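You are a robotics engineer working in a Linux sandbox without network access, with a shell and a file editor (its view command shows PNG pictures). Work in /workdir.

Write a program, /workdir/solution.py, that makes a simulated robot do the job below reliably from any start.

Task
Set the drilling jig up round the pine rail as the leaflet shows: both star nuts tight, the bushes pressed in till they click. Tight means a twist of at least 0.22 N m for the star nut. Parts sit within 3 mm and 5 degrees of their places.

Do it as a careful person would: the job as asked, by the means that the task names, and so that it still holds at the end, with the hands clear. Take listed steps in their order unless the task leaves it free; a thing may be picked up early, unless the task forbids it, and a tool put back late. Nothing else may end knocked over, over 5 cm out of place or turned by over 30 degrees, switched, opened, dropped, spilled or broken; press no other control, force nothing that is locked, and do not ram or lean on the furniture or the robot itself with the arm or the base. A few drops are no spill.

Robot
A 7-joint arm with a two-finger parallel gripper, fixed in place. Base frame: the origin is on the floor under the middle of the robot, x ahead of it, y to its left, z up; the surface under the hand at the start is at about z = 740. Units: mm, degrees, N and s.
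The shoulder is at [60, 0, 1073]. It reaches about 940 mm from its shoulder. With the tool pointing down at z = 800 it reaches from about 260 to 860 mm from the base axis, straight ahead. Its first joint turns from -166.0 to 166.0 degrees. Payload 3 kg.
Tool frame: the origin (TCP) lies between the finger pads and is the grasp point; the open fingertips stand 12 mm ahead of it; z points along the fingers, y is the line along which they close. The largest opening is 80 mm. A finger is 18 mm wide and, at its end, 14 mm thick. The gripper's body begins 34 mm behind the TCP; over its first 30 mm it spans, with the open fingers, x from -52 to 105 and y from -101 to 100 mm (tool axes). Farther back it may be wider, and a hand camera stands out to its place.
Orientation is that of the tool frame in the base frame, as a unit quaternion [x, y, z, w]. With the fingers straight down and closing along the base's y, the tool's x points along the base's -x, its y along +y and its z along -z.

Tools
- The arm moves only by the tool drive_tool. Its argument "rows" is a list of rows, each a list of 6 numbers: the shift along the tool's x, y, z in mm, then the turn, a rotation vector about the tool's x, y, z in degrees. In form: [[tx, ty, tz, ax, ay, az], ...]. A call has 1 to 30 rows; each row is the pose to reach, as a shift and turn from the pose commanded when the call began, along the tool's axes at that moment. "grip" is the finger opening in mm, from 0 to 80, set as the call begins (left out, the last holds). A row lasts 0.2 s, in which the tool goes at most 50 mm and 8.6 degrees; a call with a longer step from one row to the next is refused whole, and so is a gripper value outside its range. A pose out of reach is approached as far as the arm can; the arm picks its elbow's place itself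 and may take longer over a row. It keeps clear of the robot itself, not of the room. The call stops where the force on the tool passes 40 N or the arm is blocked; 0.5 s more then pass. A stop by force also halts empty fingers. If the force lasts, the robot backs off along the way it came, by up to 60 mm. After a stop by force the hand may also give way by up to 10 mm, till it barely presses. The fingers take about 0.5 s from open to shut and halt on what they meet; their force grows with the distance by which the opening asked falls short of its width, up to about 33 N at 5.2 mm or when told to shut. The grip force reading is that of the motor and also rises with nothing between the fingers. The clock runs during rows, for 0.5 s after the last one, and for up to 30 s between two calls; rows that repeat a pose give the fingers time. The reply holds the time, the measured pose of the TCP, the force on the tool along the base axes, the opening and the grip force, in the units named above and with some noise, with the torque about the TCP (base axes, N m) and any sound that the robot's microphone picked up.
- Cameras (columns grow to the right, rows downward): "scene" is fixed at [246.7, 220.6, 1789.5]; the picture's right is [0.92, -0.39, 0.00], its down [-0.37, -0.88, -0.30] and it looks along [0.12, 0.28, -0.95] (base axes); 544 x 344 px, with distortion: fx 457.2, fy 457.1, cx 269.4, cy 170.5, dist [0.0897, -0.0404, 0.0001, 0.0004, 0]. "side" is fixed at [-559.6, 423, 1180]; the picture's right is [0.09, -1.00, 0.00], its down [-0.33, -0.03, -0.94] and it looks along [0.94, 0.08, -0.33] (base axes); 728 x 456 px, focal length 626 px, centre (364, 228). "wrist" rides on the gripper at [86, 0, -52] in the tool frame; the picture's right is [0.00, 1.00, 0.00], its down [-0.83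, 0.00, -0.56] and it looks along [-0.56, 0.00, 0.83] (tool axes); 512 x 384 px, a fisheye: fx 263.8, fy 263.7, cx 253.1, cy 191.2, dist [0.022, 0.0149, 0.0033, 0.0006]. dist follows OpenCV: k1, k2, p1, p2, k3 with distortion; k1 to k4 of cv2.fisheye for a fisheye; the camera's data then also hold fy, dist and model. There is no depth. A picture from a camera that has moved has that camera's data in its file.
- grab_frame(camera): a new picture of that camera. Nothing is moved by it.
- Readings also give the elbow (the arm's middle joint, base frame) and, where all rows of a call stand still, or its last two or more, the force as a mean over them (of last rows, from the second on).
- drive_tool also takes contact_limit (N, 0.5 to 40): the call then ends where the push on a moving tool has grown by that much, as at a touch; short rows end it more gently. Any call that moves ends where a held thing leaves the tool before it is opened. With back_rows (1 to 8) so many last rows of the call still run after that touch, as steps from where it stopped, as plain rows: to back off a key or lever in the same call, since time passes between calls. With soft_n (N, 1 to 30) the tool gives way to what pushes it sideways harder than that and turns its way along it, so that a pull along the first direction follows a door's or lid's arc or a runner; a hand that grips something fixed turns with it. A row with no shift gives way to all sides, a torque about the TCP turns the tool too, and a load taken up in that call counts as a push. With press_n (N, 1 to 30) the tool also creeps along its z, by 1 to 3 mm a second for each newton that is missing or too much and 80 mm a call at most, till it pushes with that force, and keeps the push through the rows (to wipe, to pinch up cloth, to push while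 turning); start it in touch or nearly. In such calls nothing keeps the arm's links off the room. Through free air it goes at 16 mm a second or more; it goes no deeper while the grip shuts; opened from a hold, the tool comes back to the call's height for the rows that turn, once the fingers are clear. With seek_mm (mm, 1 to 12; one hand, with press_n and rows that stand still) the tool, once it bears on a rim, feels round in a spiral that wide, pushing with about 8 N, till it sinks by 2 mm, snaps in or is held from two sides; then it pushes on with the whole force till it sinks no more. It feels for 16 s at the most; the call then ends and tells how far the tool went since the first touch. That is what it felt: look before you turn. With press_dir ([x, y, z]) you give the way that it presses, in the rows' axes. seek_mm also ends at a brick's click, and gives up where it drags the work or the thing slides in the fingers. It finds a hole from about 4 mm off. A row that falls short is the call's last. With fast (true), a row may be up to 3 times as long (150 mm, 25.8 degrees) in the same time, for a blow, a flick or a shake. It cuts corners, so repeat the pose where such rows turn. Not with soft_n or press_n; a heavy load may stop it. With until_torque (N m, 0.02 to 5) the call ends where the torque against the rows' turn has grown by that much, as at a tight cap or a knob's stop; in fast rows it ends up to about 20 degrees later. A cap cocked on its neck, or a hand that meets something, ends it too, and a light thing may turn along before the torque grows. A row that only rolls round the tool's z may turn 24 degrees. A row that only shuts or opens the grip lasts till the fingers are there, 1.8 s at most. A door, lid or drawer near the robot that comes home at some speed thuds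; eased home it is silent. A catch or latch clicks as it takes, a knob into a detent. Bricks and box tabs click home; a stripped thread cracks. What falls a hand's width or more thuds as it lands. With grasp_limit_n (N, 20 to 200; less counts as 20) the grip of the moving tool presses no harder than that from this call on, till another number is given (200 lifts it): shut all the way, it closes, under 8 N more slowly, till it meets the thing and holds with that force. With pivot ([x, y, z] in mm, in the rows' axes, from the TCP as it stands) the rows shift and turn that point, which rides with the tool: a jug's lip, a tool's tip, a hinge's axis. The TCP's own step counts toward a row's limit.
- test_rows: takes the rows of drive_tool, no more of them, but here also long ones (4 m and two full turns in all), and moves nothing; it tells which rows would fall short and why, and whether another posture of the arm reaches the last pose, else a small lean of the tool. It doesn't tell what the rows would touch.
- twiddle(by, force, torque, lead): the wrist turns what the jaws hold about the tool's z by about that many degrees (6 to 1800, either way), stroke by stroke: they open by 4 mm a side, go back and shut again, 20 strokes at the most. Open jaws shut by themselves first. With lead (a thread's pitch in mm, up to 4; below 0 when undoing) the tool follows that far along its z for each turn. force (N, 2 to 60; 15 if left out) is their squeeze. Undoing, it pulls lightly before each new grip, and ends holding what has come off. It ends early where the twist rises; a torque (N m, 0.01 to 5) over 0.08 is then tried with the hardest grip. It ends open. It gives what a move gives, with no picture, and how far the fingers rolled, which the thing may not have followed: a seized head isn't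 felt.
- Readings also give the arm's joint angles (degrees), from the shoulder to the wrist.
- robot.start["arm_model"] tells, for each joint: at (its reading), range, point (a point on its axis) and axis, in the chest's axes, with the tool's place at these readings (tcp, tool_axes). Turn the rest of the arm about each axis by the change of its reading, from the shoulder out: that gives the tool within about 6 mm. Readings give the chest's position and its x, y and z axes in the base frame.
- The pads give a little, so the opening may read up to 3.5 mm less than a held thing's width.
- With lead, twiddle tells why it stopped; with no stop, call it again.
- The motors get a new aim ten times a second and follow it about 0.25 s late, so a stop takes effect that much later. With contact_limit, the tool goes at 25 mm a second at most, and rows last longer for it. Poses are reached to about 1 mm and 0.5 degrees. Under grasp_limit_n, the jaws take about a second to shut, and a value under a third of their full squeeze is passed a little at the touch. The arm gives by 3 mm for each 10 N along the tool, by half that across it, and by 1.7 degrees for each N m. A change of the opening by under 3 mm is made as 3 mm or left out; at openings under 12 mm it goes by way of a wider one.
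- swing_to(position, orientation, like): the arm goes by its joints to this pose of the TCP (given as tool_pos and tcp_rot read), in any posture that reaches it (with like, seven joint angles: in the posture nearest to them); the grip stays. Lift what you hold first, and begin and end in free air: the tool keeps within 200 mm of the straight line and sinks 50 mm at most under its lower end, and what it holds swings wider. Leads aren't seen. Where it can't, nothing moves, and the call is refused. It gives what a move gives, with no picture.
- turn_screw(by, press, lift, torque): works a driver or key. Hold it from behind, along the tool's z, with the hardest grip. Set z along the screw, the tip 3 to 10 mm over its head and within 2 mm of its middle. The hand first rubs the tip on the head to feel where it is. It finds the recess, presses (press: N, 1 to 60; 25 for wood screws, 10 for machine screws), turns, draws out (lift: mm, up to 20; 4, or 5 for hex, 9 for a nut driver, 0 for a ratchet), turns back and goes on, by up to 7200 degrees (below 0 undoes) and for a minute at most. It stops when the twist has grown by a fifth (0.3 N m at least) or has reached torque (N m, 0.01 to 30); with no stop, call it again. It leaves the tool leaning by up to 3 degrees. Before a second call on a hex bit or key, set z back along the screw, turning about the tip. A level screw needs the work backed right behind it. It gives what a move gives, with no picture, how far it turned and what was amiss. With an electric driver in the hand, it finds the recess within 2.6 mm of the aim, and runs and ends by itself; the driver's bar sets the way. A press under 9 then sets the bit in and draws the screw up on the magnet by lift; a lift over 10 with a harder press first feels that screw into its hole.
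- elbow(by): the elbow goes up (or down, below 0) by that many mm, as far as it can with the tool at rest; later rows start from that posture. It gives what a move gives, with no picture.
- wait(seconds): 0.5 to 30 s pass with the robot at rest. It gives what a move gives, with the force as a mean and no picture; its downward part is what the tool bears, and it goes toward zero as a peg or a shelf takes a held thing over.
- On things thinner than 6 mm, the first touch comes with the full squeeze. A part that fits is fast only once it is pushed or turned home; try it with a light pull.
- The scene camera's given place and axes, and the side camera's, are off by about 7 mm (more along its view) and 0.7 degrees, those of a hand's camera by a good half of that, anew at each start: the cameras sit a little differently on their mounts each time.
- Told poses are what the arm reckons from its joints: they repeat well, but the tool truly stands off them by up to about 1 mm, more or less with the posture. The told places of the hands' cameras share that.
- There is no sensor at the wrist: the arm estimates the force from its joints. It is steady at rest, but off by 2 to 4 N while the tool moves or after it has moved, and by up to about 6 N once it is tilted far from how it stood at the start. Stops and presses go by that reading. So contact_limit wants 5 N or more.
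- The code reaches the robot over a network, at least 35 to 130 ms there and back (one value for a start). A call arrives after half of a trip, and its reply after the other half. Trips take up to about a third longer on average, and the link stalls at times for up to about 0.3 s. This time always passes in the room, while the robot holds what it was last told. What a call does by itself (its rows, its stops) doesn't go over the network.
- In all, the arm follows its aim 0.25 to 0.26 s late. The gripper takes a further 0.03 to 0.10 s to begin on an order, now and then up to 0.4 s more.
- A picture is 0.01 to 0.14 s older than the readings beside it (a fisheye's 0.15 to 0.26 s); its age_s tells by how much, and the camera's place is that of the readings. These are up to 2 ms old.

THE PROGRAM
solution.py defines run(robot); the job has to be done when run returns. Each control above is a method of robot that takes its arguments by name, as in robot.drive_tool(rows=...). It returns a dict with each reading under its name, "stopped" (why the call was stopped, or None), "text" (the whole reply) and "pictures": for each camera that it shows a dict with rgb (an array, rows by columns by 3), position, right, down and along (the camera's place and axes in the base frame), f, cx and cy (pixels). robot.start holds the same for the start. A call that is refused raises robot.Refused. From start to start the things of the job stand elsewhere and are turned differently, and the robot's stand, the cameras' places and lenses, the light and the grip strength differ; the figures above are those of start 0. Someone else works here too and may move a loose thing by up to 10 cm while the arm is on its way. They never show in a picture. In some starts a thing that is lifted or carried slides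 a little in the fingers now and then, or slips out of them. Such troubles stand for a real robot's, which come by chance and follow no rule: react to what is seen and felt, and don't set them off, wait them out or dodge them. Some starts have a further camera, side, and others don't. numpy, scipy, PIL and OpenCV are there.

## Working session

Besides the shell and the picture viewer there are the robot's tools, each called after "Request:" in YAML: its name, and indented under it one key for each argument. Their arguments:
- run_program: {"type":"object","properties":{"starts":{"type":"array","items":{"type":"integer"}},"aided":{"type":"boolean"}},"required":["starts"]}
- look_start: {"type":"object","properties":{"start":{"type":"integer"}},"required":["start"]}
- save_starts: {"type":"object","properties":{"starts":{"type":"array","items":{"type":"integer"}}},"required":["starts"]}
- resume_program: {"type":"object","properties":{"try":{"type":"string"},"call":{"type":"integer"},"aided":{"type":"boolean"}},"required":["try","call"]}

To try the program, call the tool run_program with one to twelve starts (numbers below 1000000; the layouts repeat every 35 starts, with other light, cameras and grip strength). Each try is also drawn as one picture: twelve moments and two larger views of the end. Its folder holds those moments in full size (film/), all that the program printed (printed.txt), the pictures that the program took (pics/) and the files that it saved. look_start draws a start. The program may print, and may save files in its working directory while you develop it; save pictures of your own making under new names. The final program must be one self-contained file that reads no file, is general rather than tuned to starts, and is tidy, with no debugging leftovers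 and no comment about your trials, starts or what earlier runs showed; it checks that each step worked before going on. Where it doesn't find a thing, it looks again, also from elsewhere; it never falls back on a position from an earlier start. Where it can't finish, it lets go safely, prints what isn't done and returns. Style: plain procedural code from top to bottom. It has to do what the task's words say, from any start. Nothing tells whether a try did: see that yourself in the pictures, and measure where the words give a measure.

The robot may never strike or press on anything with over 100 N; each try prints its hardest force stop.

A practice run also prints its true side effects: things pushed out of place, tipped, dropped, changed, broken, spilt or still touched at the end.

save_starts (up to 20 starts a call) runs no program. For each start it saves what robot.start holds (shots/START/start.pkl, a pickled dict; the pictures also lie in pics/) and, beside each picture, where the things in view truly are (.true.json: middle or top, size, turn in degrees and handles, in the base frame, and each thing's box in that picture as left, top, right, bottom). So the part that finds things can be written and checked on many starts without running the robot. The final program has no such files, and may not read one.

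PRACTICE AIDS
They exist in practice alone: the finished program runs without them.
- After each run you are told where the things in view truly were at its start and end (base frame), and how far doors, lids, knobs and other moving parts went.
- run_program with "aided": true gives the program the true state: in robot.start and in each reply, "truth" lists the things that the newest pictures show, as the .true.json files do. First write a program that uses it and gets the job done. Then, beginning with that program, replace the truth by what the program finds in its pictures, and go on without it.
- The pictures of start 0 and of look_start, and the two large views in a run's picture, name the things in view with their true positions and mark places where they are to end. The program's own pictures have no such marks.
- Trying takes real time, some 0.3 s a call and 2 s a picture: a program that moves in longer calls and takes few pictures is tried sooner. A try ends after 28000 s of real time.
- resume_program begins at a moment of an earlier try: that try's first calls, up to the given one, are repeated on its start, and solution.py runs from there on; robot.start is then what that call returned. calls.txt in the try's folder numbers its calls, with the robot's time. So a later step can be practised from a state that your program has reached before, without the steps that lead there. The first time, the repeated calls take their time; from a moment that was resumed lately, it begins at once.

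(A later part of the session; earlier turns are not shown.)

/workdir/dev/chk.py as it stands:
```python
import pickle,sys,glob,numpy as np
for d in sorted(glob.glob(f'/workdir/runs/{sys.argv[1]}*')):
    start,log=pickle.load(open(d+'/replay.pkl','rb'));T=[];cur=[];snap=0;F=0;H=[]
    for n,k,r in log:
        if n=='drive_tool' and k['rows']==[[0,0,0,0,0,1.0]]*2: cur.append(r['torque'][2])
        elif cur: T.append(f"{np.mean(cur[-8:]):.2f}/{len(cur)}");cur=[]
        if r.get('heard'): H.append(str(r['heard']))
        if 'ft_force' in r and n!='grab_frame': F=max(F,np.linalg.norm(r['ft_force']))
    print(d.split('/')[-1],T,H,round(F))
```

Request:
run_program:
  starts: [144,145,146,147,148,149,150,151,152,153,154,155]

```text
start 144: the program ran to its end; ended at 1020 s after 414 calls; force stops 0; side effects: none; picture: runs/048_start144/film.png
truly, at the start (base frame, mm): rest pad middle [320.0, 724.0, 746.0], turned -142.0 degrees; rest pad middle [316.0, 837.0, 746.0], turned -97.0 degrees; round locating stop middle [333.0, 325.0, 753.0], turned 116.0 degrees; round locating stop middle [677.0, 569.0, 753.0], turned -28.0 degrees; round locating stop middle [171.0, 827.0, 753.0], turned -25.0 degrees; pine rail blank middle [189.0, 722.0, 750.0], turned 28.0 degrees; spacer sleeve middle [65.0, 794.0, 756.0], turned 150.0 degrees; spacer sleeve middle [80.0, 589.0, 756.0], turned 129.0 degrees; drill plate middle [460.0, 608.0, 759.0], turned -45.0 degrees; drill bush middle [470.0, 379.0, 752.0], turned 134.0 degrees; drill bush middle [719.0, 322.0, 751.0], turned 115.0 degrees; star nut middle [291.0, 416.0, 754.0], turned -158.0 degrees; star nut middle [650.0, 399.0, 754.0], turned 32.0 degrees
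truly, at the end (base frame, mm): rest pad middle [329.0, 565.0, 762.0], turned 135.0 degrees; rest pad middle [416.0, 477.0, 762.0], turned 135.0 degrees; round locating stop middle [356.0, 592.0, 769.0], turned 122.0 degrees; round locating stop middle [346.0, 494.0, 769.0], turned -60.0 degrees; round locating stop middle [444.0, 505.0, 769.0], turned -79.0 degrees; pine rail blank middle [373.0, 522.0, 778.0], turned 135.0 degrees; spacer sleeve middle [453.0, 442.0, 772.0], turned 75.0 degrees; spacer sleeve middle [293.0, 601.0, 772.0], turned 54.0 degrees; drill plate middle [372.0, 521.0, 793.0], turned -45.0 degrees; drill bush middle [422.0, 472.0, 801.0], turned 18.0 degrees; drill bush middle [323.0, 571.0, 801.0], turned -78.0 degrees; star nut middle [293.0, 601.0, 812.0], turned 63.0 degrees; star nut middle [453.0, 441.0, 812.0], turned 6.0 degrees; jig leaflet middle [561.0, 808.0, 873.0], turned -48.0 degrees
The pad has slipped out of the fingers.
The jig is set up.

start 145: the program ran to its end; ended at 968 s after 364 calls; force stops 0; side effects: none; picture: runs/048_start145/film.png
truly, at the start (base frame, mm): rest pad middle [508.0, 542.0, 746.0], turned 163.0 degrees; rest pad middle [322.0, 360.0, 746.0], turned 80.0 degrees; round locating stop middle [681.0, 119.0, 753.0], turned -174.0 degrees; round locating stop middle [909.0, 179.0, 753.0], turned 94.0 degrees; round locating stop middle [312.0, 245.0, 753.0], turned -151.0 degrees; pine rail blank middle [364.0, 629.0, 750.0], turned -158.0 degrees; spacer sleeve middle [244.0, 391.0, 756.0], turned 95.0 degrees; spacer sleeve middle [434.0, 443.0, 756.0], turned -113.0 degrees; drill plate middle [672.0, 396.0, 759.0], turned -45.0 degrees; drill bush middle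 [832.0, 191.0, 751.0], turned -126.0 degrees; drill bush middle [799.0, 39.0, 751.0], turned 98.0 degrees; star nut middle [478.0, 185.0, 754.0], turned -138.0 degrees; star nut middle [659.0, 33.0, 754.0], turned 178.0 degrees
truly, at the end (base frame, mm): rest pad middle [541.0, 353.0, 762.0], turned 135.0 degrees; rest pad middle [628.0, 265.0, 762.0], turned -45.0 degrees; round locating stop middle [568.0, 380.0, 769.0], turned -172.0 degrees; round locating stop middle [558.0, 282.0, 769.0], turned 104.0 degrees; round locating stop middle [656.0, 292.0, 769.0], turned 175.0 degrees; pine rail blank middle [586.0, 309.0, 778.0], turned -45.0 degrees; spacer sleeve middle [665.0, 229.0, 772.0], turned 33.0 degrees; spacer sleeve middle [505.0, 389.0, 772.0], turned -118.0 degrees; drill plate middle [585.0, 309.0, 793.0], turned -45.0 degrees; drill bush middle [535.0, 358.0, 801.0], turned -36.0 degrees; drill bush middle [634.0, 259.0, 801.0], turned 36.0 degrees; star nut middle [505.0, 389.0, 812.0], turned 65.0 degrees; star nut middle [665.0, 229.0, 812.0], turned 126.0 degrees; jig leaflet middle [832.0, 478.0, 873.0], turned -56.0 degrees
The sleeve has slipped out of the fingers.
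The jig is set up.

start 146: the program ran to its end; ended at 867 s after 327 calls; force stops 1, the hardest at 40 N; side effects: none; picture: runs/048_start146/film.png
truly, at the start (base frame, mm): rest pad middle [412.0, 19.0, 746.0], turned 103.0 degrees; rest pad middle [431.0, -66.0, 746.0], turned 42.0 degrees; round locating stop middle [557.0, -393.0, 753.0], turned 170.0 degrees; round locating stop middle [446.0, -321.0, 753.0], turned -151.0 degrees; round locating stop middle [566.0, 197.0, 753.0], turned 172.0 degrees; pine rail blank middle [382.0, 178.0, 750.0], turned -102.0 degrees; spacer sleeve middle [704.0, 223.0, 756.0], turned 34.0 degrees; spacer sleeve middle [591.0, 389.0, 756.0], turned -65.0 degrees; drill plate middle [705.0, -45.0, 759.0], turned -90.0 degrees; drill bush middle [686.0, -394.0, 751.0], turned 11.0 degrees; drill bush middle [534.0, -250.0, 751.0], turned -162.0 degrees; star nut middle [485.0, -378.0, 754.0], turned 167.0 degrees; star nut middle [720.0, -316.0, 754.0], turned 78.0 degrees
truly, at the end (base frame, mm): rest pad middle [582.0, 17.0, 762.0], turned 90.0 degrees; rest pad middle [582.0, -107.0, 762.0], turned 89.0 degrees; round locating stop middle [544.0, -45.0, 769.0], turned -170.0 degrees; round locating stop middle [621.0, 17.0, 769.0], turned -169.0 degrees; round locating stop middle [620.0, -107.0, 769.0], turned 169.0 degrees; pine rail blank middle [582.0, -45.0, 778.0], turned -90.0 degrees; spacer sleeve middle [582.0, 68.0, 772.0], turned 34.0 degrees; spacer sleeve middle [582.0, -158.0, 772.0], turned -151.0 degrees; drill plate middle [582.0, -45.0, 793.0], turned -90.0 degrees; drill bush middle [582.0, -115.0, 801.0], turned -124.0 degrees; drill bush middle [582.0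, 25.0, 801.0], turned -87.0 degrees; star nut middle [582.0, -158.0, 812.0], turned 142.0 degrees; star nut middle [582.0, 68.0, 812.0], turned 21.0 degrees; jig leaflet middle [887.0, -95.0, 873.0], turned -81.0 degrees
The stop has slipped out of the fingers.
The sleeve has slipped out of the fingers.
The jig is set up.

start 147: the program ran to its end; ended at 868 s after 322 calls; force stops 0; side effects: none; picture: runs/048_start147/film.png
truly, at the start (base frame, mm): rest pad middle [272.0, 364.0, 746.0], turned 6.0 degrees; rest pad middle [297.0, 747.0, 746.0], turned -85.0 degrees; round locating stop middle [307.0, 409.0, 753.0], turned 44.0 degrees; round locating stop middle [632.0, 522.0, 753.0], turned 111.0 degrees; round locating stop middle [165.0, 546.0, 753.0], turned 51.0 degrees; pine rail blank middle [62.0, 731.0, 750.0], turned 42.0 degrees; spacer sleeve middle [224.0, 772.0, 756.0], turned 107.0 degrees; spacer sleeve middle [84.0, 549.0, 756.0], turned 158.0 degrees; drill plate middle [460.0, 608.0, 759.0], turned -45.0 degrees; drill bush middle [499.0, 331.0, 751.0], turned 136.0 degrees; drill bush middle [587.0, 450.0, 751.0], turned -104.0 degrees; star nut middle [619.0, 270.0, 754.0], turned 27.0 degrees; star nut middle [531.0, 424.0, 754.0], turned -115.0 degrees
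truly, at the end (base frame, mm): rest pad middle [329.0, 565.0, 762.0], turned -45.0 degrees; rest pad middle [416.0, 478.0, 762.0], turned 135.0 degrees; round locating stop middle [356.0, 592.0, 769.0], turned 43.0 degrees; round locating stop middle [345.0, 494.0, 769.0], turned 111.0 degrees; round locating stop middle [444.0, 505.0, 769.0], turned -11.0 degrees; pine rail blank middle [373.0, 522.0, 778.0], turned 135.0 degrees; spacer sleeve middle [453.0, 441.0, 772.0], turned 32.0 degrees; spacer sleeve middle [293.0, 601.0, 772.0], turned 82.0 degrees; drill plate middle [373.0, 521.0, 793.0], turned -45.0 degrees; drill bush middle [323.0, 571.0, 801.0], turned -146.0 degrees; drill bush middle [422.0, 472.0, 801.0], turned 151.0 degrees; star nut middle [453.0, 441.0, 812.0], turned -56.0 degrees; star nut middle [293.0, 601.0, 812.0], turned 126.0 degrees; jig leaflet middle [639.0, 750.0, 873.0], turned -41.0 degrees
The jig is set up.

start 148: the program ran to its end; ended at 1165 s after 452 calls; force stops 0; side effects: none; picture: runs/048_start148/film.png
truly, at the start (base frame, mm): rest pad middle [795.0, 260.0, 746.0], turned 9.0 degrees; rest pad middle [616.0, 359.0, 746.0], turned -87.0 degrees; round locating stop middle [365.0, -92.0, 753.0], turned 105.0 degrees; round locating stop middle [451.0, -343.0, 753.0], turned 175.0 degrees; round locating stop middle [445.0, -79.0, 753.0], turned 72.0 degrees; pine rail blank middle [581.0, 204.0, 750.0], turned -118.0 degrees; spacer sleeve middle [426.0, 60.0, 756.0], turned -142.0 degrees; spacer sleeve middle [403.0, 230.0, 756.0], turned 17.0 degrees; drill plate middle [705.0, -45.0, 759.0], turned -90.0 degrees; drill bush middle [757.0, 3.0, 751.0], turned -10.0 degrees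; drill bush middle [779.0, -186.0, 751.0], turned 11.0 degrees; star nut middle [508.0, -293.0, 754.0], turned 23.0 degrees; star nut middle [841.0, -288.0, 754.0], turned 155.0 degrees
truly, at the end (base frame, mm): rest pad middle [582.0, 17.0, 762.0], turned -90.0 degrees; rest pad middle [582.0, -107.0, 762.0], turned -90.0 degrees; round locating stop middle [620.0, -107.0, 769.0], turned 104.0 degrees; round locating stop middle [544.0, -45.0, 769.0], turned 175.0 degrees; round locating stop middle [621.0, 17.0, 769.0], turned 78.0 degrees; pine rail blank middle [581.0, -46.0, 778.0], turned -90.0 degrees; spacer sleeve middle [582.0, 68.0, 772.0], turned -142.0 degrees; spacer sleeve middle [582.0, -158.0, 772.0], turned -44.0 degrees; drill plate middle [582.0, -45.0, 793.0], turned -90.0 degrees; drill bush middle [582.0, 25.0, 801.0], turned -167.0 degrees; drill bush middle [582.0, -115.0, 801.0], turned 142.0 degrees; star nut middle [582.0, 68.0, 812.0], turned -46.0 degrees; star nut middle [582.0, -158.0, 812.0], turned 77.0 degrees; jig leaflet middle [919.0, -26.0, 873.0], turned -87.0 degrees
The bush has slipped out of the fingers.
The bush has slipped out of the fingers.
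The bush has slipped out of the fingers.
The jig is set up.

start 149: the program ran to its end; ended at 970 s after 419 calls; force stops 0; side effects: none; picture: runs/048_start149/film.png
truly, at the start (base frame, mm): rest pad middle [440.0, 713.0, 746.0], turned -36.0 degrees; rest pad middle [571.0, 613.0, 746.0], turned 35.0 degrees; round locating stop middle [590.0, 9.0, 753.0], turned -76.0 degrees; round locating stop middle [477.0, 147.0, 753.0], turned -87.0 degrees; round locating stop middle [350.0, 267.0, 753.0], turned 51.0 degrees; pine rail blank middle [159.0, 522.0, 750.0], turned 105.0 degrees; spacer sleeve middle [426.0, 611.0, 756.0], turned -148.0 degrees; spacer sleeve middle [315.0, 696.0, 756.0], turned 26.0 degrees; drill plate middle [566.0, 502.0, 759.0], turned -45.0 degrees; drill bush middle [634.0, 552.0, 751.0], turned -32.0 degrees; drill bush middle [719.0, 361.0, 751.0], turned 37.0 degrees; star nut middle [407.0, 234.0, 754.0], turned -149.0 degrees; star nut middle [683.0, 122.0, 754.0], turned 89.0 degrees
truly, at the end (base frame, mm): rest pad middle [522.0, 371.0, 762.0], turned -44.0 degrees; rest pad middle [435.0, 459.0, 762.0], turned -44.0 degrees; round locating stop middle [451.0, 388.0, 769.0], turned -15.0 degrees; round locating stop middle [550.0, 398.0, 769.0], turned -87.0 degrees; round locating stop middle [462.0, 486.0, 769.0], turned 34.0 degrees; pine rail blank middle [479.0, 415.0, 778.0], turned 135.0 degrees; spacer sleeve middle [398.0, 495.0, 772.0], turned -147.0 degrees; spacer sleeve middle [558.0, 335.0, 772.0], turned 26.0 degrees; drill plate middle [478.0, 415.0, 793.0], turned -45.0 degrees; drill bush middle [528.0, 366.0, 801.0], turned -122.0 degrees; drill bush middle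 [429.0, 465.0, 801.0], turned 81.0 degrees; star nut middle [399.0, 495.0, 812.0], turned 125.0 degrees; star nut middle [559.0, 335.0, 812.0], turned 64.0 degrees; jig leaflet middle [664.0, 736.0, 873.0], turned -47.0 degrees
The jig is set up.

start 150: the program ran to its end; ended at 873 s after 327 calls; force stops 0; side effects: none; picture: runs/048_start150/film.png
truly, at the start (base frame, mm): rest pad middle [443.0, 330.0, 746.0], turned 58.0 degrees; rest pad middle [357.0, 534.0, 746.0], turned 112.0 degrees; round locating stop middle [631.0, 23.0, 753.0], turned 109.0 degrees; round locating stop middle [457.0, 181.0, 753.0], turned 116.0 degrees; round locating stop middle [502.0, 623.0, 753.0], turned -22.0 degrees; pine rail blank middle [203.0, 545.0, 750.0], turned -49.0 degrees; spacer sleeve middle [436.0, 743.0, 756.0], turned 127.0 degrees; spacer sleeve middle [434.0, 612.0, 756.0], turned 75.0 degrees; drill plate middle [636.0, 502.0, 759.0], turned -45.0 degrees; drill bush middle [442.0, 243.0, 751.0], turned 122.0 degrees; drill bush middle [751.0, 386.0, 751.0], turned 86.0 degrees; star nut middle [531.0, 246.0, 754.0], turned -22.0 degrees; star nut middle [659.0, 232.0, 754.0], turned 35.0 degrees
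truly, at the end (base frame, mm): rest pad middle [593.0, 371.0, 762.0], turned -45.0 degrees; rest pad middle [506.0, 459.0, 762.0], turned 135.0 degrees; round locating stop middle [522.0, 388.0, 769.0], turned 109.0 degrees; round locating stop middle [533.0, 486.0, 769.0], turned 117.0 degrees; round locating stop middle [620.0, 399.0, 769.0], turned -20.0 degrees; pine rail blank middle [549.0, 415.0, 778.0], turned -45.0 degrees; spacer sleeve middle [629.0, 335.0, 772.0], turned 120.0 degrees; spacer sleeve middle [469.0, 495.0, 772.0], turned 76.0 degrees; drill plate middle [549.0, 415.0, 793.0], turned -45.0 degrees; drill bush middle [500.0, 464.0, 801.0], turned -147.0 degrees; drill bush middle [599.0, 365.0, 801.0], turned -35.0 degrees; star nut middle [469.0, 495.0, 812.0], turned -113.0 degrees; star nut middle [629.0, 335.0, 812.0], turned 7.0 degrees; jig leaflet middle [815.0, 625.0, 873.0], turned -48.0 degrees
The jig is set up.

start 151: the program ran to its end; ended at 954 s after 381 calls; force stops 0; side effects: none; picture: runs/048_start151/film.png
truly, at the start (base frame, mm): rest pad middle [773.0, 263.0, 746.0], turned -29.0 degrees; rest pad middle [604.0, 343.0, 746.0], turned 79.0 degrees; round locating stop middle [425.0, -229.0, 753.0], turned -8.0 degrees; round locating stop middle [528.0, -259.0, 753.0], turned 47.0 degrees; round locating stop middle [764.0, 176.0, 753.0], turned -22.0 degrees; pine rail blank middle [409.0, 189.0, 750.0], turned 70.0 degrees; spacer sleeve middle [664.0, 310.0, 756.0], turned -138.0 degrees; spacer sleeve middle [590.0, 232.0, 756.0], turned -97.0 degrees; drill plate middle [705.0, 5.0, 759.0], turned -90.0 degrees; drill bush middle [477.0, -28.0, 751.0], turned 58.0 degrees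; drill bush middle [759.0, -129.0, 751.0], turned 69.0 degrees; star nut middle [510.0, -181.0, 754.0], turned -29.0 degrees; star nut middle [675.0, -205.0, 754.0], turned -123.0 degrees
truly, at the end (base frame, mm): rest pad middle [582.0, 67.0, 762.0], turned -90.0 degrees; rest pad middle [582.0, -57.0, 762.0], turned 90.0 degrees; round locating stop middle [544.0, 5.0, 769.0], turned -8.0 degrees; round locating stop middle [620.0, 67.0, 769.0], turned 43.0 degrees; round locating stop middle [620.0, -57.0, 769.0], turned -67.0 degrees; pine rail blank middle [582.0, 4.0, 778.0], turned 90.0 degrees; spacer sleeve middle [582.0, -108.0, 772.0], turned -139.0 degrees; spacer sleeve middle [582.0, 118.0, 772.0], turned -157.0 degrees; drill plate middle [582.0, 5.0, 793.0], turned -90.0 degrees; drill bush middle [582.0, 75.0, 801.0], turned 148.0 degrees; drill bush middle [582.0, -65.0, 801.0], turned -130.0 degrees; star nut middle [582.0, 118.0, 812.0], turned -100.0 degrees; star nut middle [582.0, -108.0, 812.0], turned -161.0 degrees; jig leaflet middle [947.0, -6.0, 873.0], turned -90.0 degrees
The bush has slipped out of the fingers.
The jig is set up.

start 152: the program ran to its end; ended at 895 s after 340 calls; force stops 0; side effects: none; picture: runs/048_start152/film.png
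truly, at the start (base frame, mm): rest pad middle [528.0, 670.0, 746.0], turned 80.0 degrees; rest pad middle [432.0, 473.0, 746.0], turned -159.0 degrees; round locating stop middle [823.0, 205.0, 753.0], turned -87.0 degrees; round locating stop middle [705.0, 70.0, 753.0], turned 57.0 degrees; round locating stop middle [408.0, 398.0, 753.0], turned -57.0 degrees; pine rail blank middle [317.0, 306.0, 750.0], turned 104.0 degrees; spacer sleeve middle [696.0, 459.0, 756.0], turned -65.0 degrees; spacer sleeve middle [490.0, 559.0, 756.0], turned -126.0 degrees; drill plate middle [672.0, 396.0, 759.0], turned -45.0 degrees; drill bush middle [590.0, 145.0, 751.0], turned 104.0 degrees; drill bush middle [746.0, 22.0, 751.0], turned -145.0 degrees; star nut middle [514.0, 50.0, 754.0], turned 149.0 degrees; star nut middle [740.0, -48.0, 754.0], turned 30.0 degrees
truly, at the end (base frame, mm): rest pad middle [629.0, 265.0, 762.0], turned -45.0 degrees; rest pad middle [541.0, 353.0, 762.0], turned 135.0 degrees; round locating stop middle [568.0, 380.0, 769.0], turned -84.0 degrees; round locating stop middle [656.0, 292.0, 769.0], turned 56.0 degrees; round locating stop middle [558.0, 282.0, 769.0], turned -124.0 degrees; pine rail blank middle [585.0, 309.0, 778.0], turned 135.0 degrees; spacer sleeve middle [505.0, 389.0, 772.0], turned -64.0 degrees; spacer sleeve middle [665.0, 229.0, 772.0], turned -171.0 degrees; drill plate middle [585.0, 310.0, 793.0], turned -45.0 degrees; drill bush middle [535.0, 359.0, 801.0], turned -166.0 degrees; drill bush middle [634.0, 260.0, 801.0], turned 125.0 degrees; star nut middle [505.0, 389.0, 812.0], turned 122.0 degrees; star nut middle [665.0, 229.0, 812.0], turned 65.0 degrees; jig leaflet middle [905.0, 483.0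, 873.0], turned -42.0 degrees
The stop has slipped out of the fingers.
The jig is set up.

start 153: the program ran to its end; ended at 825 s after 318 calls; force stops 1, the hardest at 40 N; side effects: none; picture: runs/048_start153/film.png
truly, at the start (base frame, mm): rest pad middle [367.0, 629.0, 746.0], turned 16.0 degrees; rest pad middle [287.0, 426.0, 746.0], turned 93.0 degrees; round locating stop middle [643.0, 161.0, 753.0], turned 143.0 degrees; round locating stop middle [780.0, 333.0, 753.0], turned 2.0 degrees; round locating stop middle [366.0, 760.0, 753.0], turned 148.0 degrees; pine rail blank middle [165.0, 477.0, 750.0], turned -96.0 degrees; spacer sleeve middle [444.0, 697.0, 756.0], turned -46.0 degrees; spacer sleeve middle [320.0, 503.0, 756.0], turned -150.0 degrees; drill plate middle [601.0, 467.0, 759.0], turned -45.0 degrees; drill bush middle [532.0, 145.0, 751.0], turned -151.0 degrees; drill bush middle [543.0, 204.0, 751.0], turned 18.0 degrees; star nut middle [360.0, 360.0, 754.0], turned 74.0 degrees; star nut middle [585.0, 32.0, 754.0], turned 23.0 degrees
truly, at the end (base frame, mm): rest pad middle [470.0, 423.0, 762.0], turned -45.0 degrees; rest pad middle [558.0, 336.0, 762.0], turned 135.0 degrees; round locating stop middle [497.0, 451.0, 769.0], turned 144.0 degrees; round locating stop middle [585.0, 363.0, 769.0], turned 6.0 degrees; round locating stop middle [487.0, 353.0, 769.0], turned 147.0 degrees; pine rail blank middle [514.0, 380.0, 778.0], turned -45.0 degrees; spacer sleeve middle [594.0, 300.0, 772.0], turned -77.0 degrees; spacer sleeve middle [434.0, 460.0, 772.0], turned -149.0 degrees; drill plate middle [514.0, 380.0, 793.0], turned -45.0 degrees; drill bush middle [563.0, 331.0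, 801.0], turned 118.0 degrees; drill bush middle [464.0, 430.0, 801.0], turned 108.0 degrees; star nut middle [434.0, 460.0, 812.0], turned -56.0 degrees; star nut middle [594.0, 300.0, 812.0], turned 3.0 degrees; jig leaflet middle [686.0, 659.0, 873.0], turned -46.0 degrees
The jig is set up.

start 154: the program ran to its end; ended at 878 s after 318 calls; force stops 0; side effects: none; picture: runs/048_start154/film.png
truly, at the start (base frame, mm): rest pad middle [626.0, 365.0, 746.0], turned -40.0 degrees; rest pad middle [667.0, -23.0, 746.0], turned 175.0 degrees; round locating stop middle [540.0, -338.0, 753.0], turned 48.0 degrees; round locating stop middle [478.0, -337.0, 753.0], turned -121.0 degrees; round locating stop middle [791.0, 202.0, 753.0], turned -91.0 degrees; pine rail blank middle [437.0, 307.0, 750.0], turned 157.0 degrees; spacer sleeve middle [467.0, 13.0, 756.0], turned 20.0 degrees; spacer sleeve middle [741.0, 268.0, 756.0], turned 109.0 degrees; drill plate middle [705.0, -45.0, 759.0], turned -90.0 degrees; drill bush middle [463.0, -231.0, 751.0], turned 106.0 degrees; drill bush middle [669.0, -337.0, 751.0], turned 153.0 degrees; star nut middle [538.0, -238.0, 754.0], turned 18.0 degrees; star nut middle [698.0, -217.0, 754.0], turned -7.0 degrees
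truly, at the end (base frame, mm): rest pad middle [582.0, 17.0, 762.0], turned -90.0 degrees; rest pad middle [582.0, -107.0, 762.0], turned 90.0 degrees; round locating stop middle [620.0, 17.0, 769.0], turned 50.0 degrees; round locating stop middle [544.0, -46.0, 769.0], turned -120.0 degrees; round locating stop middle [620.0, -107.0, 769.0], turned -90.0 degrees; pine rail blank middle [582.0, -44.0, 778.0], turned -91.0 degrees; spacer sleeve middle [582.0, 68.0, 772.0], turned 19.0 degrees; spacer sleeve middle [582.0, -158.0, 772.0], turned 109.0 degrees; drill plate middle [582.0, -45.0, 793.0], turned -90.0 degrees; drill bush middle [582.0, 25.0, 801.0], turned -164.0 degrees; drill bush middle [582.0, -115.0, 801.0], turned 62.0 degrees; star nut middle [582.0, -158.0, 812.0], turned -100.0 degrees; star nut middle [582.0, 68.0, 812.0], turned -99.0 degrees; jig leaflet middle [903.0, -93.0, 873.0], turned -92.0 degrees
The jig is set up.

start 155: the program ran to its end; ended at 945 s after 365 calls; force stops 0; side effects: none; picture: runs/048_start155/film.png
truly, at the start (base frame, mm): rest pad middle [645.0, 399.0, 746.0], turned 64.0 degrees; rest pad middle [751.0, 442.0, 746.0], turned -62.0 degrees; round locating stop middle [453.0, -236.0, 753.0], turned -135.0 degrees; round locating stop middle [502.0, 28.0, 753.0], turned -17.0 degrees; round locating stop middle [767.0, 536.0, 753.0], turned 56.0 degrees; pine rail blank middle [458.0, 325.0, 750.0], turned 16.0 degrees; spacer sleeve middle [791.0, 296.0, 756.0], turned -166.0 degrees; spacer sleeve middle [683.0, 299.0, 756.0], turned 130.0 degrees; drill plate middle [755.0, 105.0, 759.0], turned -90.0 degrees; drill bush middle [847.0, -56.0, 751.0], turned 165.0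 degrees; drill bush middle [668.0, -271.0, 751.0], turned 83.0 degrees; star nut middle [726.0, -153.0, 754.0], turned -169.0 degrees; star nut middle [387.0, -260.0, 754.0], turned -32.0 degrees
truly, at the end (base frame, mm): rest pad middle [632.0, 167.0, 762.0], turned -90.0 degrees; rest pad middle [632.0, 43.0, 762.0], turned -90.0 degrees; round locating stop middle [670.0, 43.0, 769.0], turned -141.0 degrees; round locating stop middle [671.0, 167.0, 769.0], turned -15.0 degrees; round locating stop middle [594.0, 105.0, 769.0], turned -4.0 degrees; pine rail blank middle [633.0, 105.0, 778.0], turned 90.0 degrees; spacer sleeve middle [632.0, -8.0, 772.0], turned -166.0 degrees; spacer sleeve middle [632.0, 218.0, 772.0], turned 70.0 degrees; drill plate middle [632.0, 105.0, 793.0], turned -90.0 degrees; drill bush middle [632.0, 175.0, 801.0], turned -104.0 degrees; drill bush middle [632.0, 35.0, 801.0], turned 68.0 degrees; star nut middle [632.0, 218.0, 812.0], turned 141.0 degrees; star nut middle [632.0, -8.0, 812.0], turned -46.0 degrees; jig leaflet middle [982.0, 210.0, 873.0], turned -94.0 degrees
The jig is set up.
```

```bash
cd /workdir && python3 dev/chk.py 048
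```

```text
048_start144 ['0.41/14', '0.41/13'] ['snap', 'snap'] 27
048_start145 ['0.55/12', '0.41/12'] ['snap', 'snap'] 25
048_start146 ['0.64/12', '0.51/12'] ['snap', 'snap'] 26
048_start147 ['0.40/12', '0.42/16'] ['snap', 'snap'] 27
048_start148 ['0.41/22', '0.45/20'] ['snap', 'snap'] 26
048_start149 ['0.43/15', '0.43/16'] ['snap', 'snap'] 29
048_start150 ['0.49/12', '0.44/12'] ['snap', 'snap'] 27
048_start151 ['0.44/14', '0.48/12'] ['snap', 'snap'] 26
048_start152 ['0.42/16', '0.43/14'] ['snap', 'snap'] 25
048_start153 ['0.41/16', '0.44/15'] ['snap', 'snap'] 28
048_start154 ['0.41/13', '0.41/16'] ['snap', 'snap'] 28
048_start155 ['0.42/12', '0.43/20'] ['snap', 'snap'] 29
```

View /workdir/runs/048_start148/film.png

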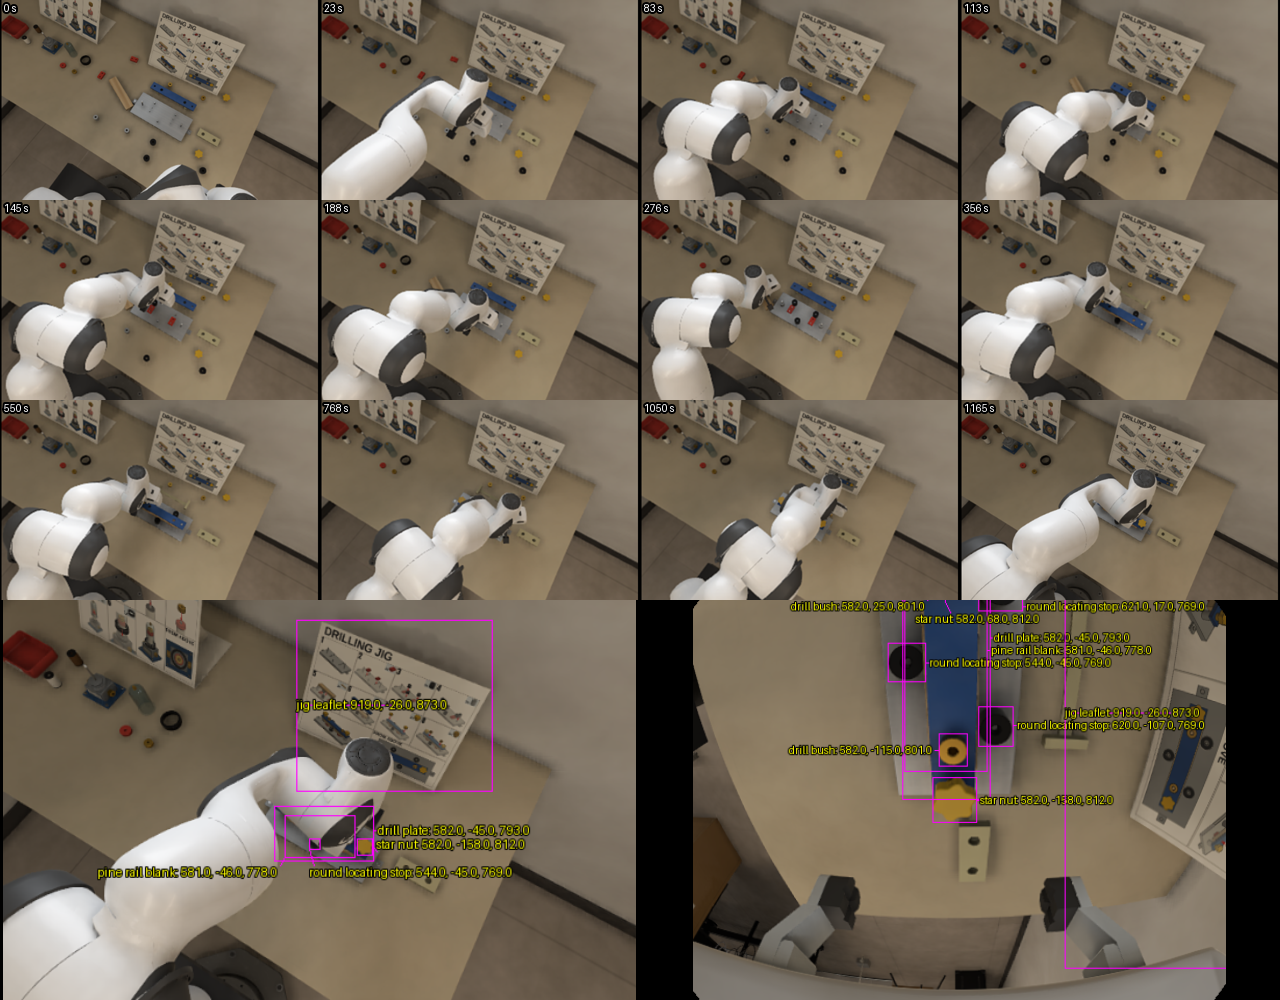

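```bash
cd /workdir && cat src/*.py > /tmp/clean.py && python3 - <<'E'
import ast,re,collections
src=open('/tmp/clean.py').read()
t=ast.parse(src)
names=collections.Counter(n.id for n in ast.walk(t) if isinstance(n,ast.Name) and isinstance(n.ctx,ast.Load))
for n in t.body:
    if isinstance(n,ast.FunctionDef) and names[n.name]==0: print('unused func',n.name)
    if isinstance(n,ast.Assign):
        for x in ast.walk(n.targets[0]):
            if isinstance(x,ast.Name) and names[x.id]==0: print('unused const',x.id)
    if isinstance(n,(ast.Import,ast.ImportFrom)):
        for a in n.names:
            if names[a.asname or a.name]==0: print('unused import',a.name)
# unused locals / args
for f in [n for n in t.body if isinstance(n,ast.FunctionDef)]:
    loads={x.id for x in ast.walk(f) if isinstance(x,ast.Name) and isinstance(x.ctx,ast.Load)}
    stores={x.id for x in ast.walk(f) if isinstance(x,ast.Name) and isinstance(x.ctx,ast.Store)}|{a.arg for a in f.args.args}
    u=stores-loads-{'_'}
    if u: print(f.name,'unused',u)
# order: functions used before definition
seen=set();defs={n.name for n in t.body if isinstance(n,ast.FunctionDef)}
for n in t.body:
    if isinstance(n,ast.FunctionDef):
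        seen.add(n.name)
        late={x.id for x in ast.walk(n) if isinstance(x,ast.Name) and x.id in defs and x.id not in seen}
        if late: print(n.name,'uses later',late)
keys=collections.Counter(re.findall(r"world\['(\w+)'\]",src)); print(keys)
print(len(src.splitlines()), 'lines')
E
grep -n "#" /tmp/clean.py | grep -v "^.*# -----" ; grep -n -i -E "open\(|pickle|truth|start [0-9]|trial|debug|TODO" /tmp/clean.py
```

```text
unused func run
rod uses later {'radius'}
hole uses later {'radius'}
rim uses later {'radius'}
entry uses later {'middle'}
glide uses later {'gap'}
explain uses later {'colour_share'}
spot uses later {'merit'}
holding uses later {'rise_clear'}
Counter({'held': 25, 'loose': 23, 'tool': 12, 'mount': 10, 'fitted': 10, 'lens': 9, 'dropped': 9, 'robot': 8, 'opening': 8, 'shoulder': 7, 'top': 7, 'reading': 6, 'recent': 6, 'origin': 5, 'table': 5, 'bare': 5, 'lost': 5, 'patience': 5, 'chest': 4, 'heard': 4, 'rays': 4, 'plate_wrong': 4, 'told_mount': 3, 'arm': 3, 'fixed': 2, 'ours': 2, 'felt': 2, 'plate_fell': 2})
1929 lines
186:# The leaflet is a tent card. Its frame lies in its bottom edge and leans back with its face.
191:# Each part stands on z = 0 of its own frame, the way up that it is fitted, with its length along x.
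192:# rests: the turns about x in which it can lie on a level top. hold: the height of the grasp point when it
193:# is fitted. waist: where it is taken when it lies otherwise. rise: how far it goes down on to its seat.
386:STRETCHED = 33.0  # the least bend of the elbow that is planned with
549:COOL = np.array([-0.45, -0.44, 0.89])  # weighs the logarithms of red, green and blue into a bluish tint
948:FINGER_PADS = [slab(0, s * 44.9, 18, 9, -5.8, 8.8) for s in SIDES]  # as they show at the widest opening
949:WORK_HALF_LENGTH = 510.0  # the jig's parts are laid out within this distance of its middle
1099:ASKEWS = (0, 2, -2, 4, -4, 7, -7, 12, -12, 18, -18, 24, -24, 31, -31, 38, -38)  # rolls of the hand against a part
1100:INWARD = (180, 210, 150, 240, 120, 270, 90, 315, 45, 0)  # turns from the arm's direction, the nearest to it first
1101:TOPPLE = 33.0  # put down with this roll, a long part that stands on its edge lies over
1103:WAYS_IN = [(x, y) for x in range(-220, 221, 55) for y in (-130, 130)] + [(-220, 0), (220, 0)]  # places round the jig
1104:EASY_REACH = 745.0  # within this distance of the shoulder the fingers can point straight down
1105:END_GRIP = 112.0  # the plate is held this far from its middle to be turned over
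1106:RAIL_GRIP = 31.0  # the rail is held this far from its middle, so that the fingers pass between the stops
1107:# Where along their length parts can be gripped. They are fitted with the first of these grips.
1418:# What is fitted, in the leaflet's order: the part, its seat and the heading of the hand there.
1425:PATIENCE = 20  # how many moves may be spent on one seat
1426:PROUD = {'nut': 7.5, 'bush': 1.5}  # how far these stand over their seats before they are screwed down or pressed in
1427:LOWEST_BY_STUD = STUD_TOP - 34 + 1.2  # the least height of the tool with its body over a stud
1430:TRIES = {'pad': RING, 'rail': [(0, 0), (1.3, 0), (-1.3, 0), (2.6, 0), (-2.6, 0)]}  # offsets to feel for a seat at
1535:    if on_edge(world['held']) and grasp['pose'][1, 2] * stance[1] < 0:  # it rolled off the jig: its top faces outward
1720:    least = 0.45 if kind != 'sleeve' else -0.07 if felt else 0.2  # a sleeve shows faintly on the deck
```

```bash
cd /workdir && cat dev/rp.py dev/common.py dev/ed.py; ls runs/047_start8 runs/047_start8/pics | head -20; tail -5 runs/047_start8/printed.txt
```

```text
exec(open('/workdir/dev/common.py').read())
import copy,os,inspect
class Done(BaseException): pass
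class Replay:
    class Refused(Exception): pass
    def __init__(s,start,log): s.start=start;s.log=log;s.i=0
    def __getattr__(s,name):
        def call(**k):
            if s.i>=len(s.log): raise Done()
            n,kk,r=s.log[s.i];s.i+=1
            assert n==name,(s.i,n,name)
            return r
        return call
def snaps(run):
    """state at each look of a logged run, replayed with that run's own code"""
    run=glob.glob(f'/workdir/runs/{run}*')[0] if not os.path.isdir(run) else run
    start,log=pickle.load(open(run+'/replay.pkl','rb'))
    if not os.path.exists(run+'/snaps.pkl'):
        G={'print':lambda *a:None};exec(open(run+'/solution.py').read(),G);R=Replay(start,log);S=[];look0=G['look']
        def look(world):
            v=look0(world)
            st=inspect.stack(0);fn=[f.function for f in st[1:9] if f.function!='g']
            seat=next((f.frame.f_locals['seat'] for f in st if 'seat' in f.frame.f_locals),None)
            w={k:(x if k in('bare','top','ours','arm','lens','fixed') else copy.deepcopy(x)) for k,x in world.items() if k not in('robot','rays','reading','recent','rng')}
            S.append(dict(i=R.i,fn=fn,seat=seat,w=w));return v
        G['look']=look
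        try: G['run'](R)
        except Done: pass
        pickle.dump(S,open(run+'/snaps.pkl','wb'))
    S=pickle.load(open(run+'/snaps.pkl','rb'));rays=None
    for s in S:
        w=s['w'];r=log[s['i']-1][2];p=r['pictures']['wrist']
        if rays is None: rays=pixel_rays(w['lens'],p['rgb'].shape)
        w['rays']=rays;w['reading']=next(l[2] for l in log[s['i']-1::-1]+[(0,0,start)] if 'tool_pos' in l[2]);w['robot']=Fake(start)
        s['view']=make_view(w,p,w['opening'])
    return S,log
_snaps=snaps
def snaps(run):
    S,log=_snaps(run)
    for s in S:
        w=s['w'];w.setdefault('dropped',set())
        if len(w['fixed'])==3: w['fixed']=[(BASE[:1],np.eye(4),'deck'),(BASE[1:]+TABS,np.eye(4),'grey')]+w['fixed'][1:]
    return S,log
_snaps2=snaps
def snaps(run):
    S,log=_snaps2(run)
    for s in S: s['w'].setdefault('recent',[])
    return S,log
import glob,pickle,sys,time,json
exec(''.join(open(f).read() for f in sorted(glob.glob('/workdir/src/*.py'))))
KN={'rest pad':'pad','round locating stop':'stop','pine rail blank':'rail','spacer sleeve':'sleeve','drill plate':'plate','drill bush':'bush','star nut':'nut'}
class Fake:
    def __init__(s,st): s.start=st
def load(run):
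    st,J,log=pickle.load(open(run+'/log.pkl','rb'));W=begin(Fake(st))
    V=[dict(make_view(W,p,r['gripper_width']),tag=t,reading=r) for t,p,r in log]
    return W,W['origin']@J,V
def truth(s):
    th={}
    for c in ('scene','wrist','side'):
        try:
            for t in json.load(open(f'/workdir/shots/{s%35}/pics/000_{c}.true.json'))['things']: th[(t['name'],tuple(t['centre']))]=t
        except FileNotFoundError: pass
    return list(th.values())
def draw(W,view,items,c=None,half=40,z=6,covers=()):
    u=project(W['lens'],carry(inverse(camera_of(W,view)),c)).astype(int) if c is not None else np.array([256,192])
    hw,hh=(half,half) if c is not None else (256,192)
    im=cv2.getRectSubPix(view['image'],(2*hw+1,2*hh+1),(float(u[0]),float(u[1])))
    g=np.percentile(view['image'],98)
    im=cv2.resize((255*(np.clip(im[:,:,::-1]/g/1.1,0,1))**.75).astype(np.uint8),None,fx=z,fy=z,interpolation=cv2.INTER_CUBIC)
    for sh,F in items:
        X,px,n,o=seen_edges(W,view,sh,F,hand_cover(view) if covers==() else covers,1.5)
        for q,oo in zip(px,o): cv2.circle(im,tuple(((q-u+[hw+.5,hh+.5])*z).astype(int)),1 if z>3 else 0,(0,0,255) if oo else (0,255,0),-1)
    return im
def tile(ims,cols,out='/workdir/dev/t.png'):
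    H=max(i.shape[0] for i in ims);Wd=max(i.shape[1] for i in ims);rows=-(-len(ims)//cols)
    M=np.zeros((H*rows,Wd*cols,3),np.uint8)
    for j,im in enumerate(ims): M[(j//cols)*H:(j//cols)*H+im.shape[0],(j%cols)*Wd:(j%cols)*Wd+im.shape[1]]=im
    cv2.imwrite(out,M)
def show(t): return f"{t['kind']}{middle(t['kind'],t['pose']).round(1).tolist()} up{t['pose'][2,2]:.2f} yaw{bearing(t['pose'][:3,0]):.0f} s{t.get('score',0):.2f} v{t.get('shown',0):.2f} d{t.get('distance',0):.0f}"
COL={'red':(0,0,255),'yellow':(0,220,255),'blue':(200,80,0),'black':(90,0,90),'wood':(40,110,190),'grey':(255,255,0),'table':(90,90,90)}
def maskpic(W,v):
    M=colour_masks(W,v);im=np.zeros(v['image'].shape,np.uint8)
    for k in COL: im[M[k]>0]=COL[k]
    return im
def load8(s):
    run=f'runs/008_start{s}';W,J,V=load(run)
    W['mount'],J0=pickle.load(open(run+'/cal.pkl','rb'));J=W['origin']@J0;rebase(W,J,V)
    W['table'],fx=pickle.load(open(run+'/tab.pkl','rb'));F=fx[2][1]@pose(turn=(-26.5,0,0))
    W['fixed']=fx[:2]+[(LEAFLET,F,'print')]
    return W,J0,V
def sub(p,a,b,n=1):
    p='/workdir/'+p
    s=open(p).read();assert s.count(a)>=1,(p,a);open(p,'w').write(s.replace(a,b) if n==0 else s.replace(a,b,n))
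def cut(p,a,b,new):
    p='/workdir/'+p
    s=open(p).read();i=s.index(a);j=s.index(b,i) if b else len(s);open(p,'w').write(s[:i]+new+s[j:])
runs/047_start8:
calls.txt
film
film.png
pics
printed.txt
replay.pkl
solution.py
trace.txt

runs/047_start8/pics:
000_scene.json
000_scene.png
000_side.json
000_side.png
000_wrist.json
000_wrist.png
002_wrist.json
002_wrist.png
006_wrist.json
The sleeve has slipped out of the fingers.
The sleeve has slipped out of the fingers.
The bush has slipped out of the fingers.
The bush has slipped out of the fingers.
Not done: bush.
```

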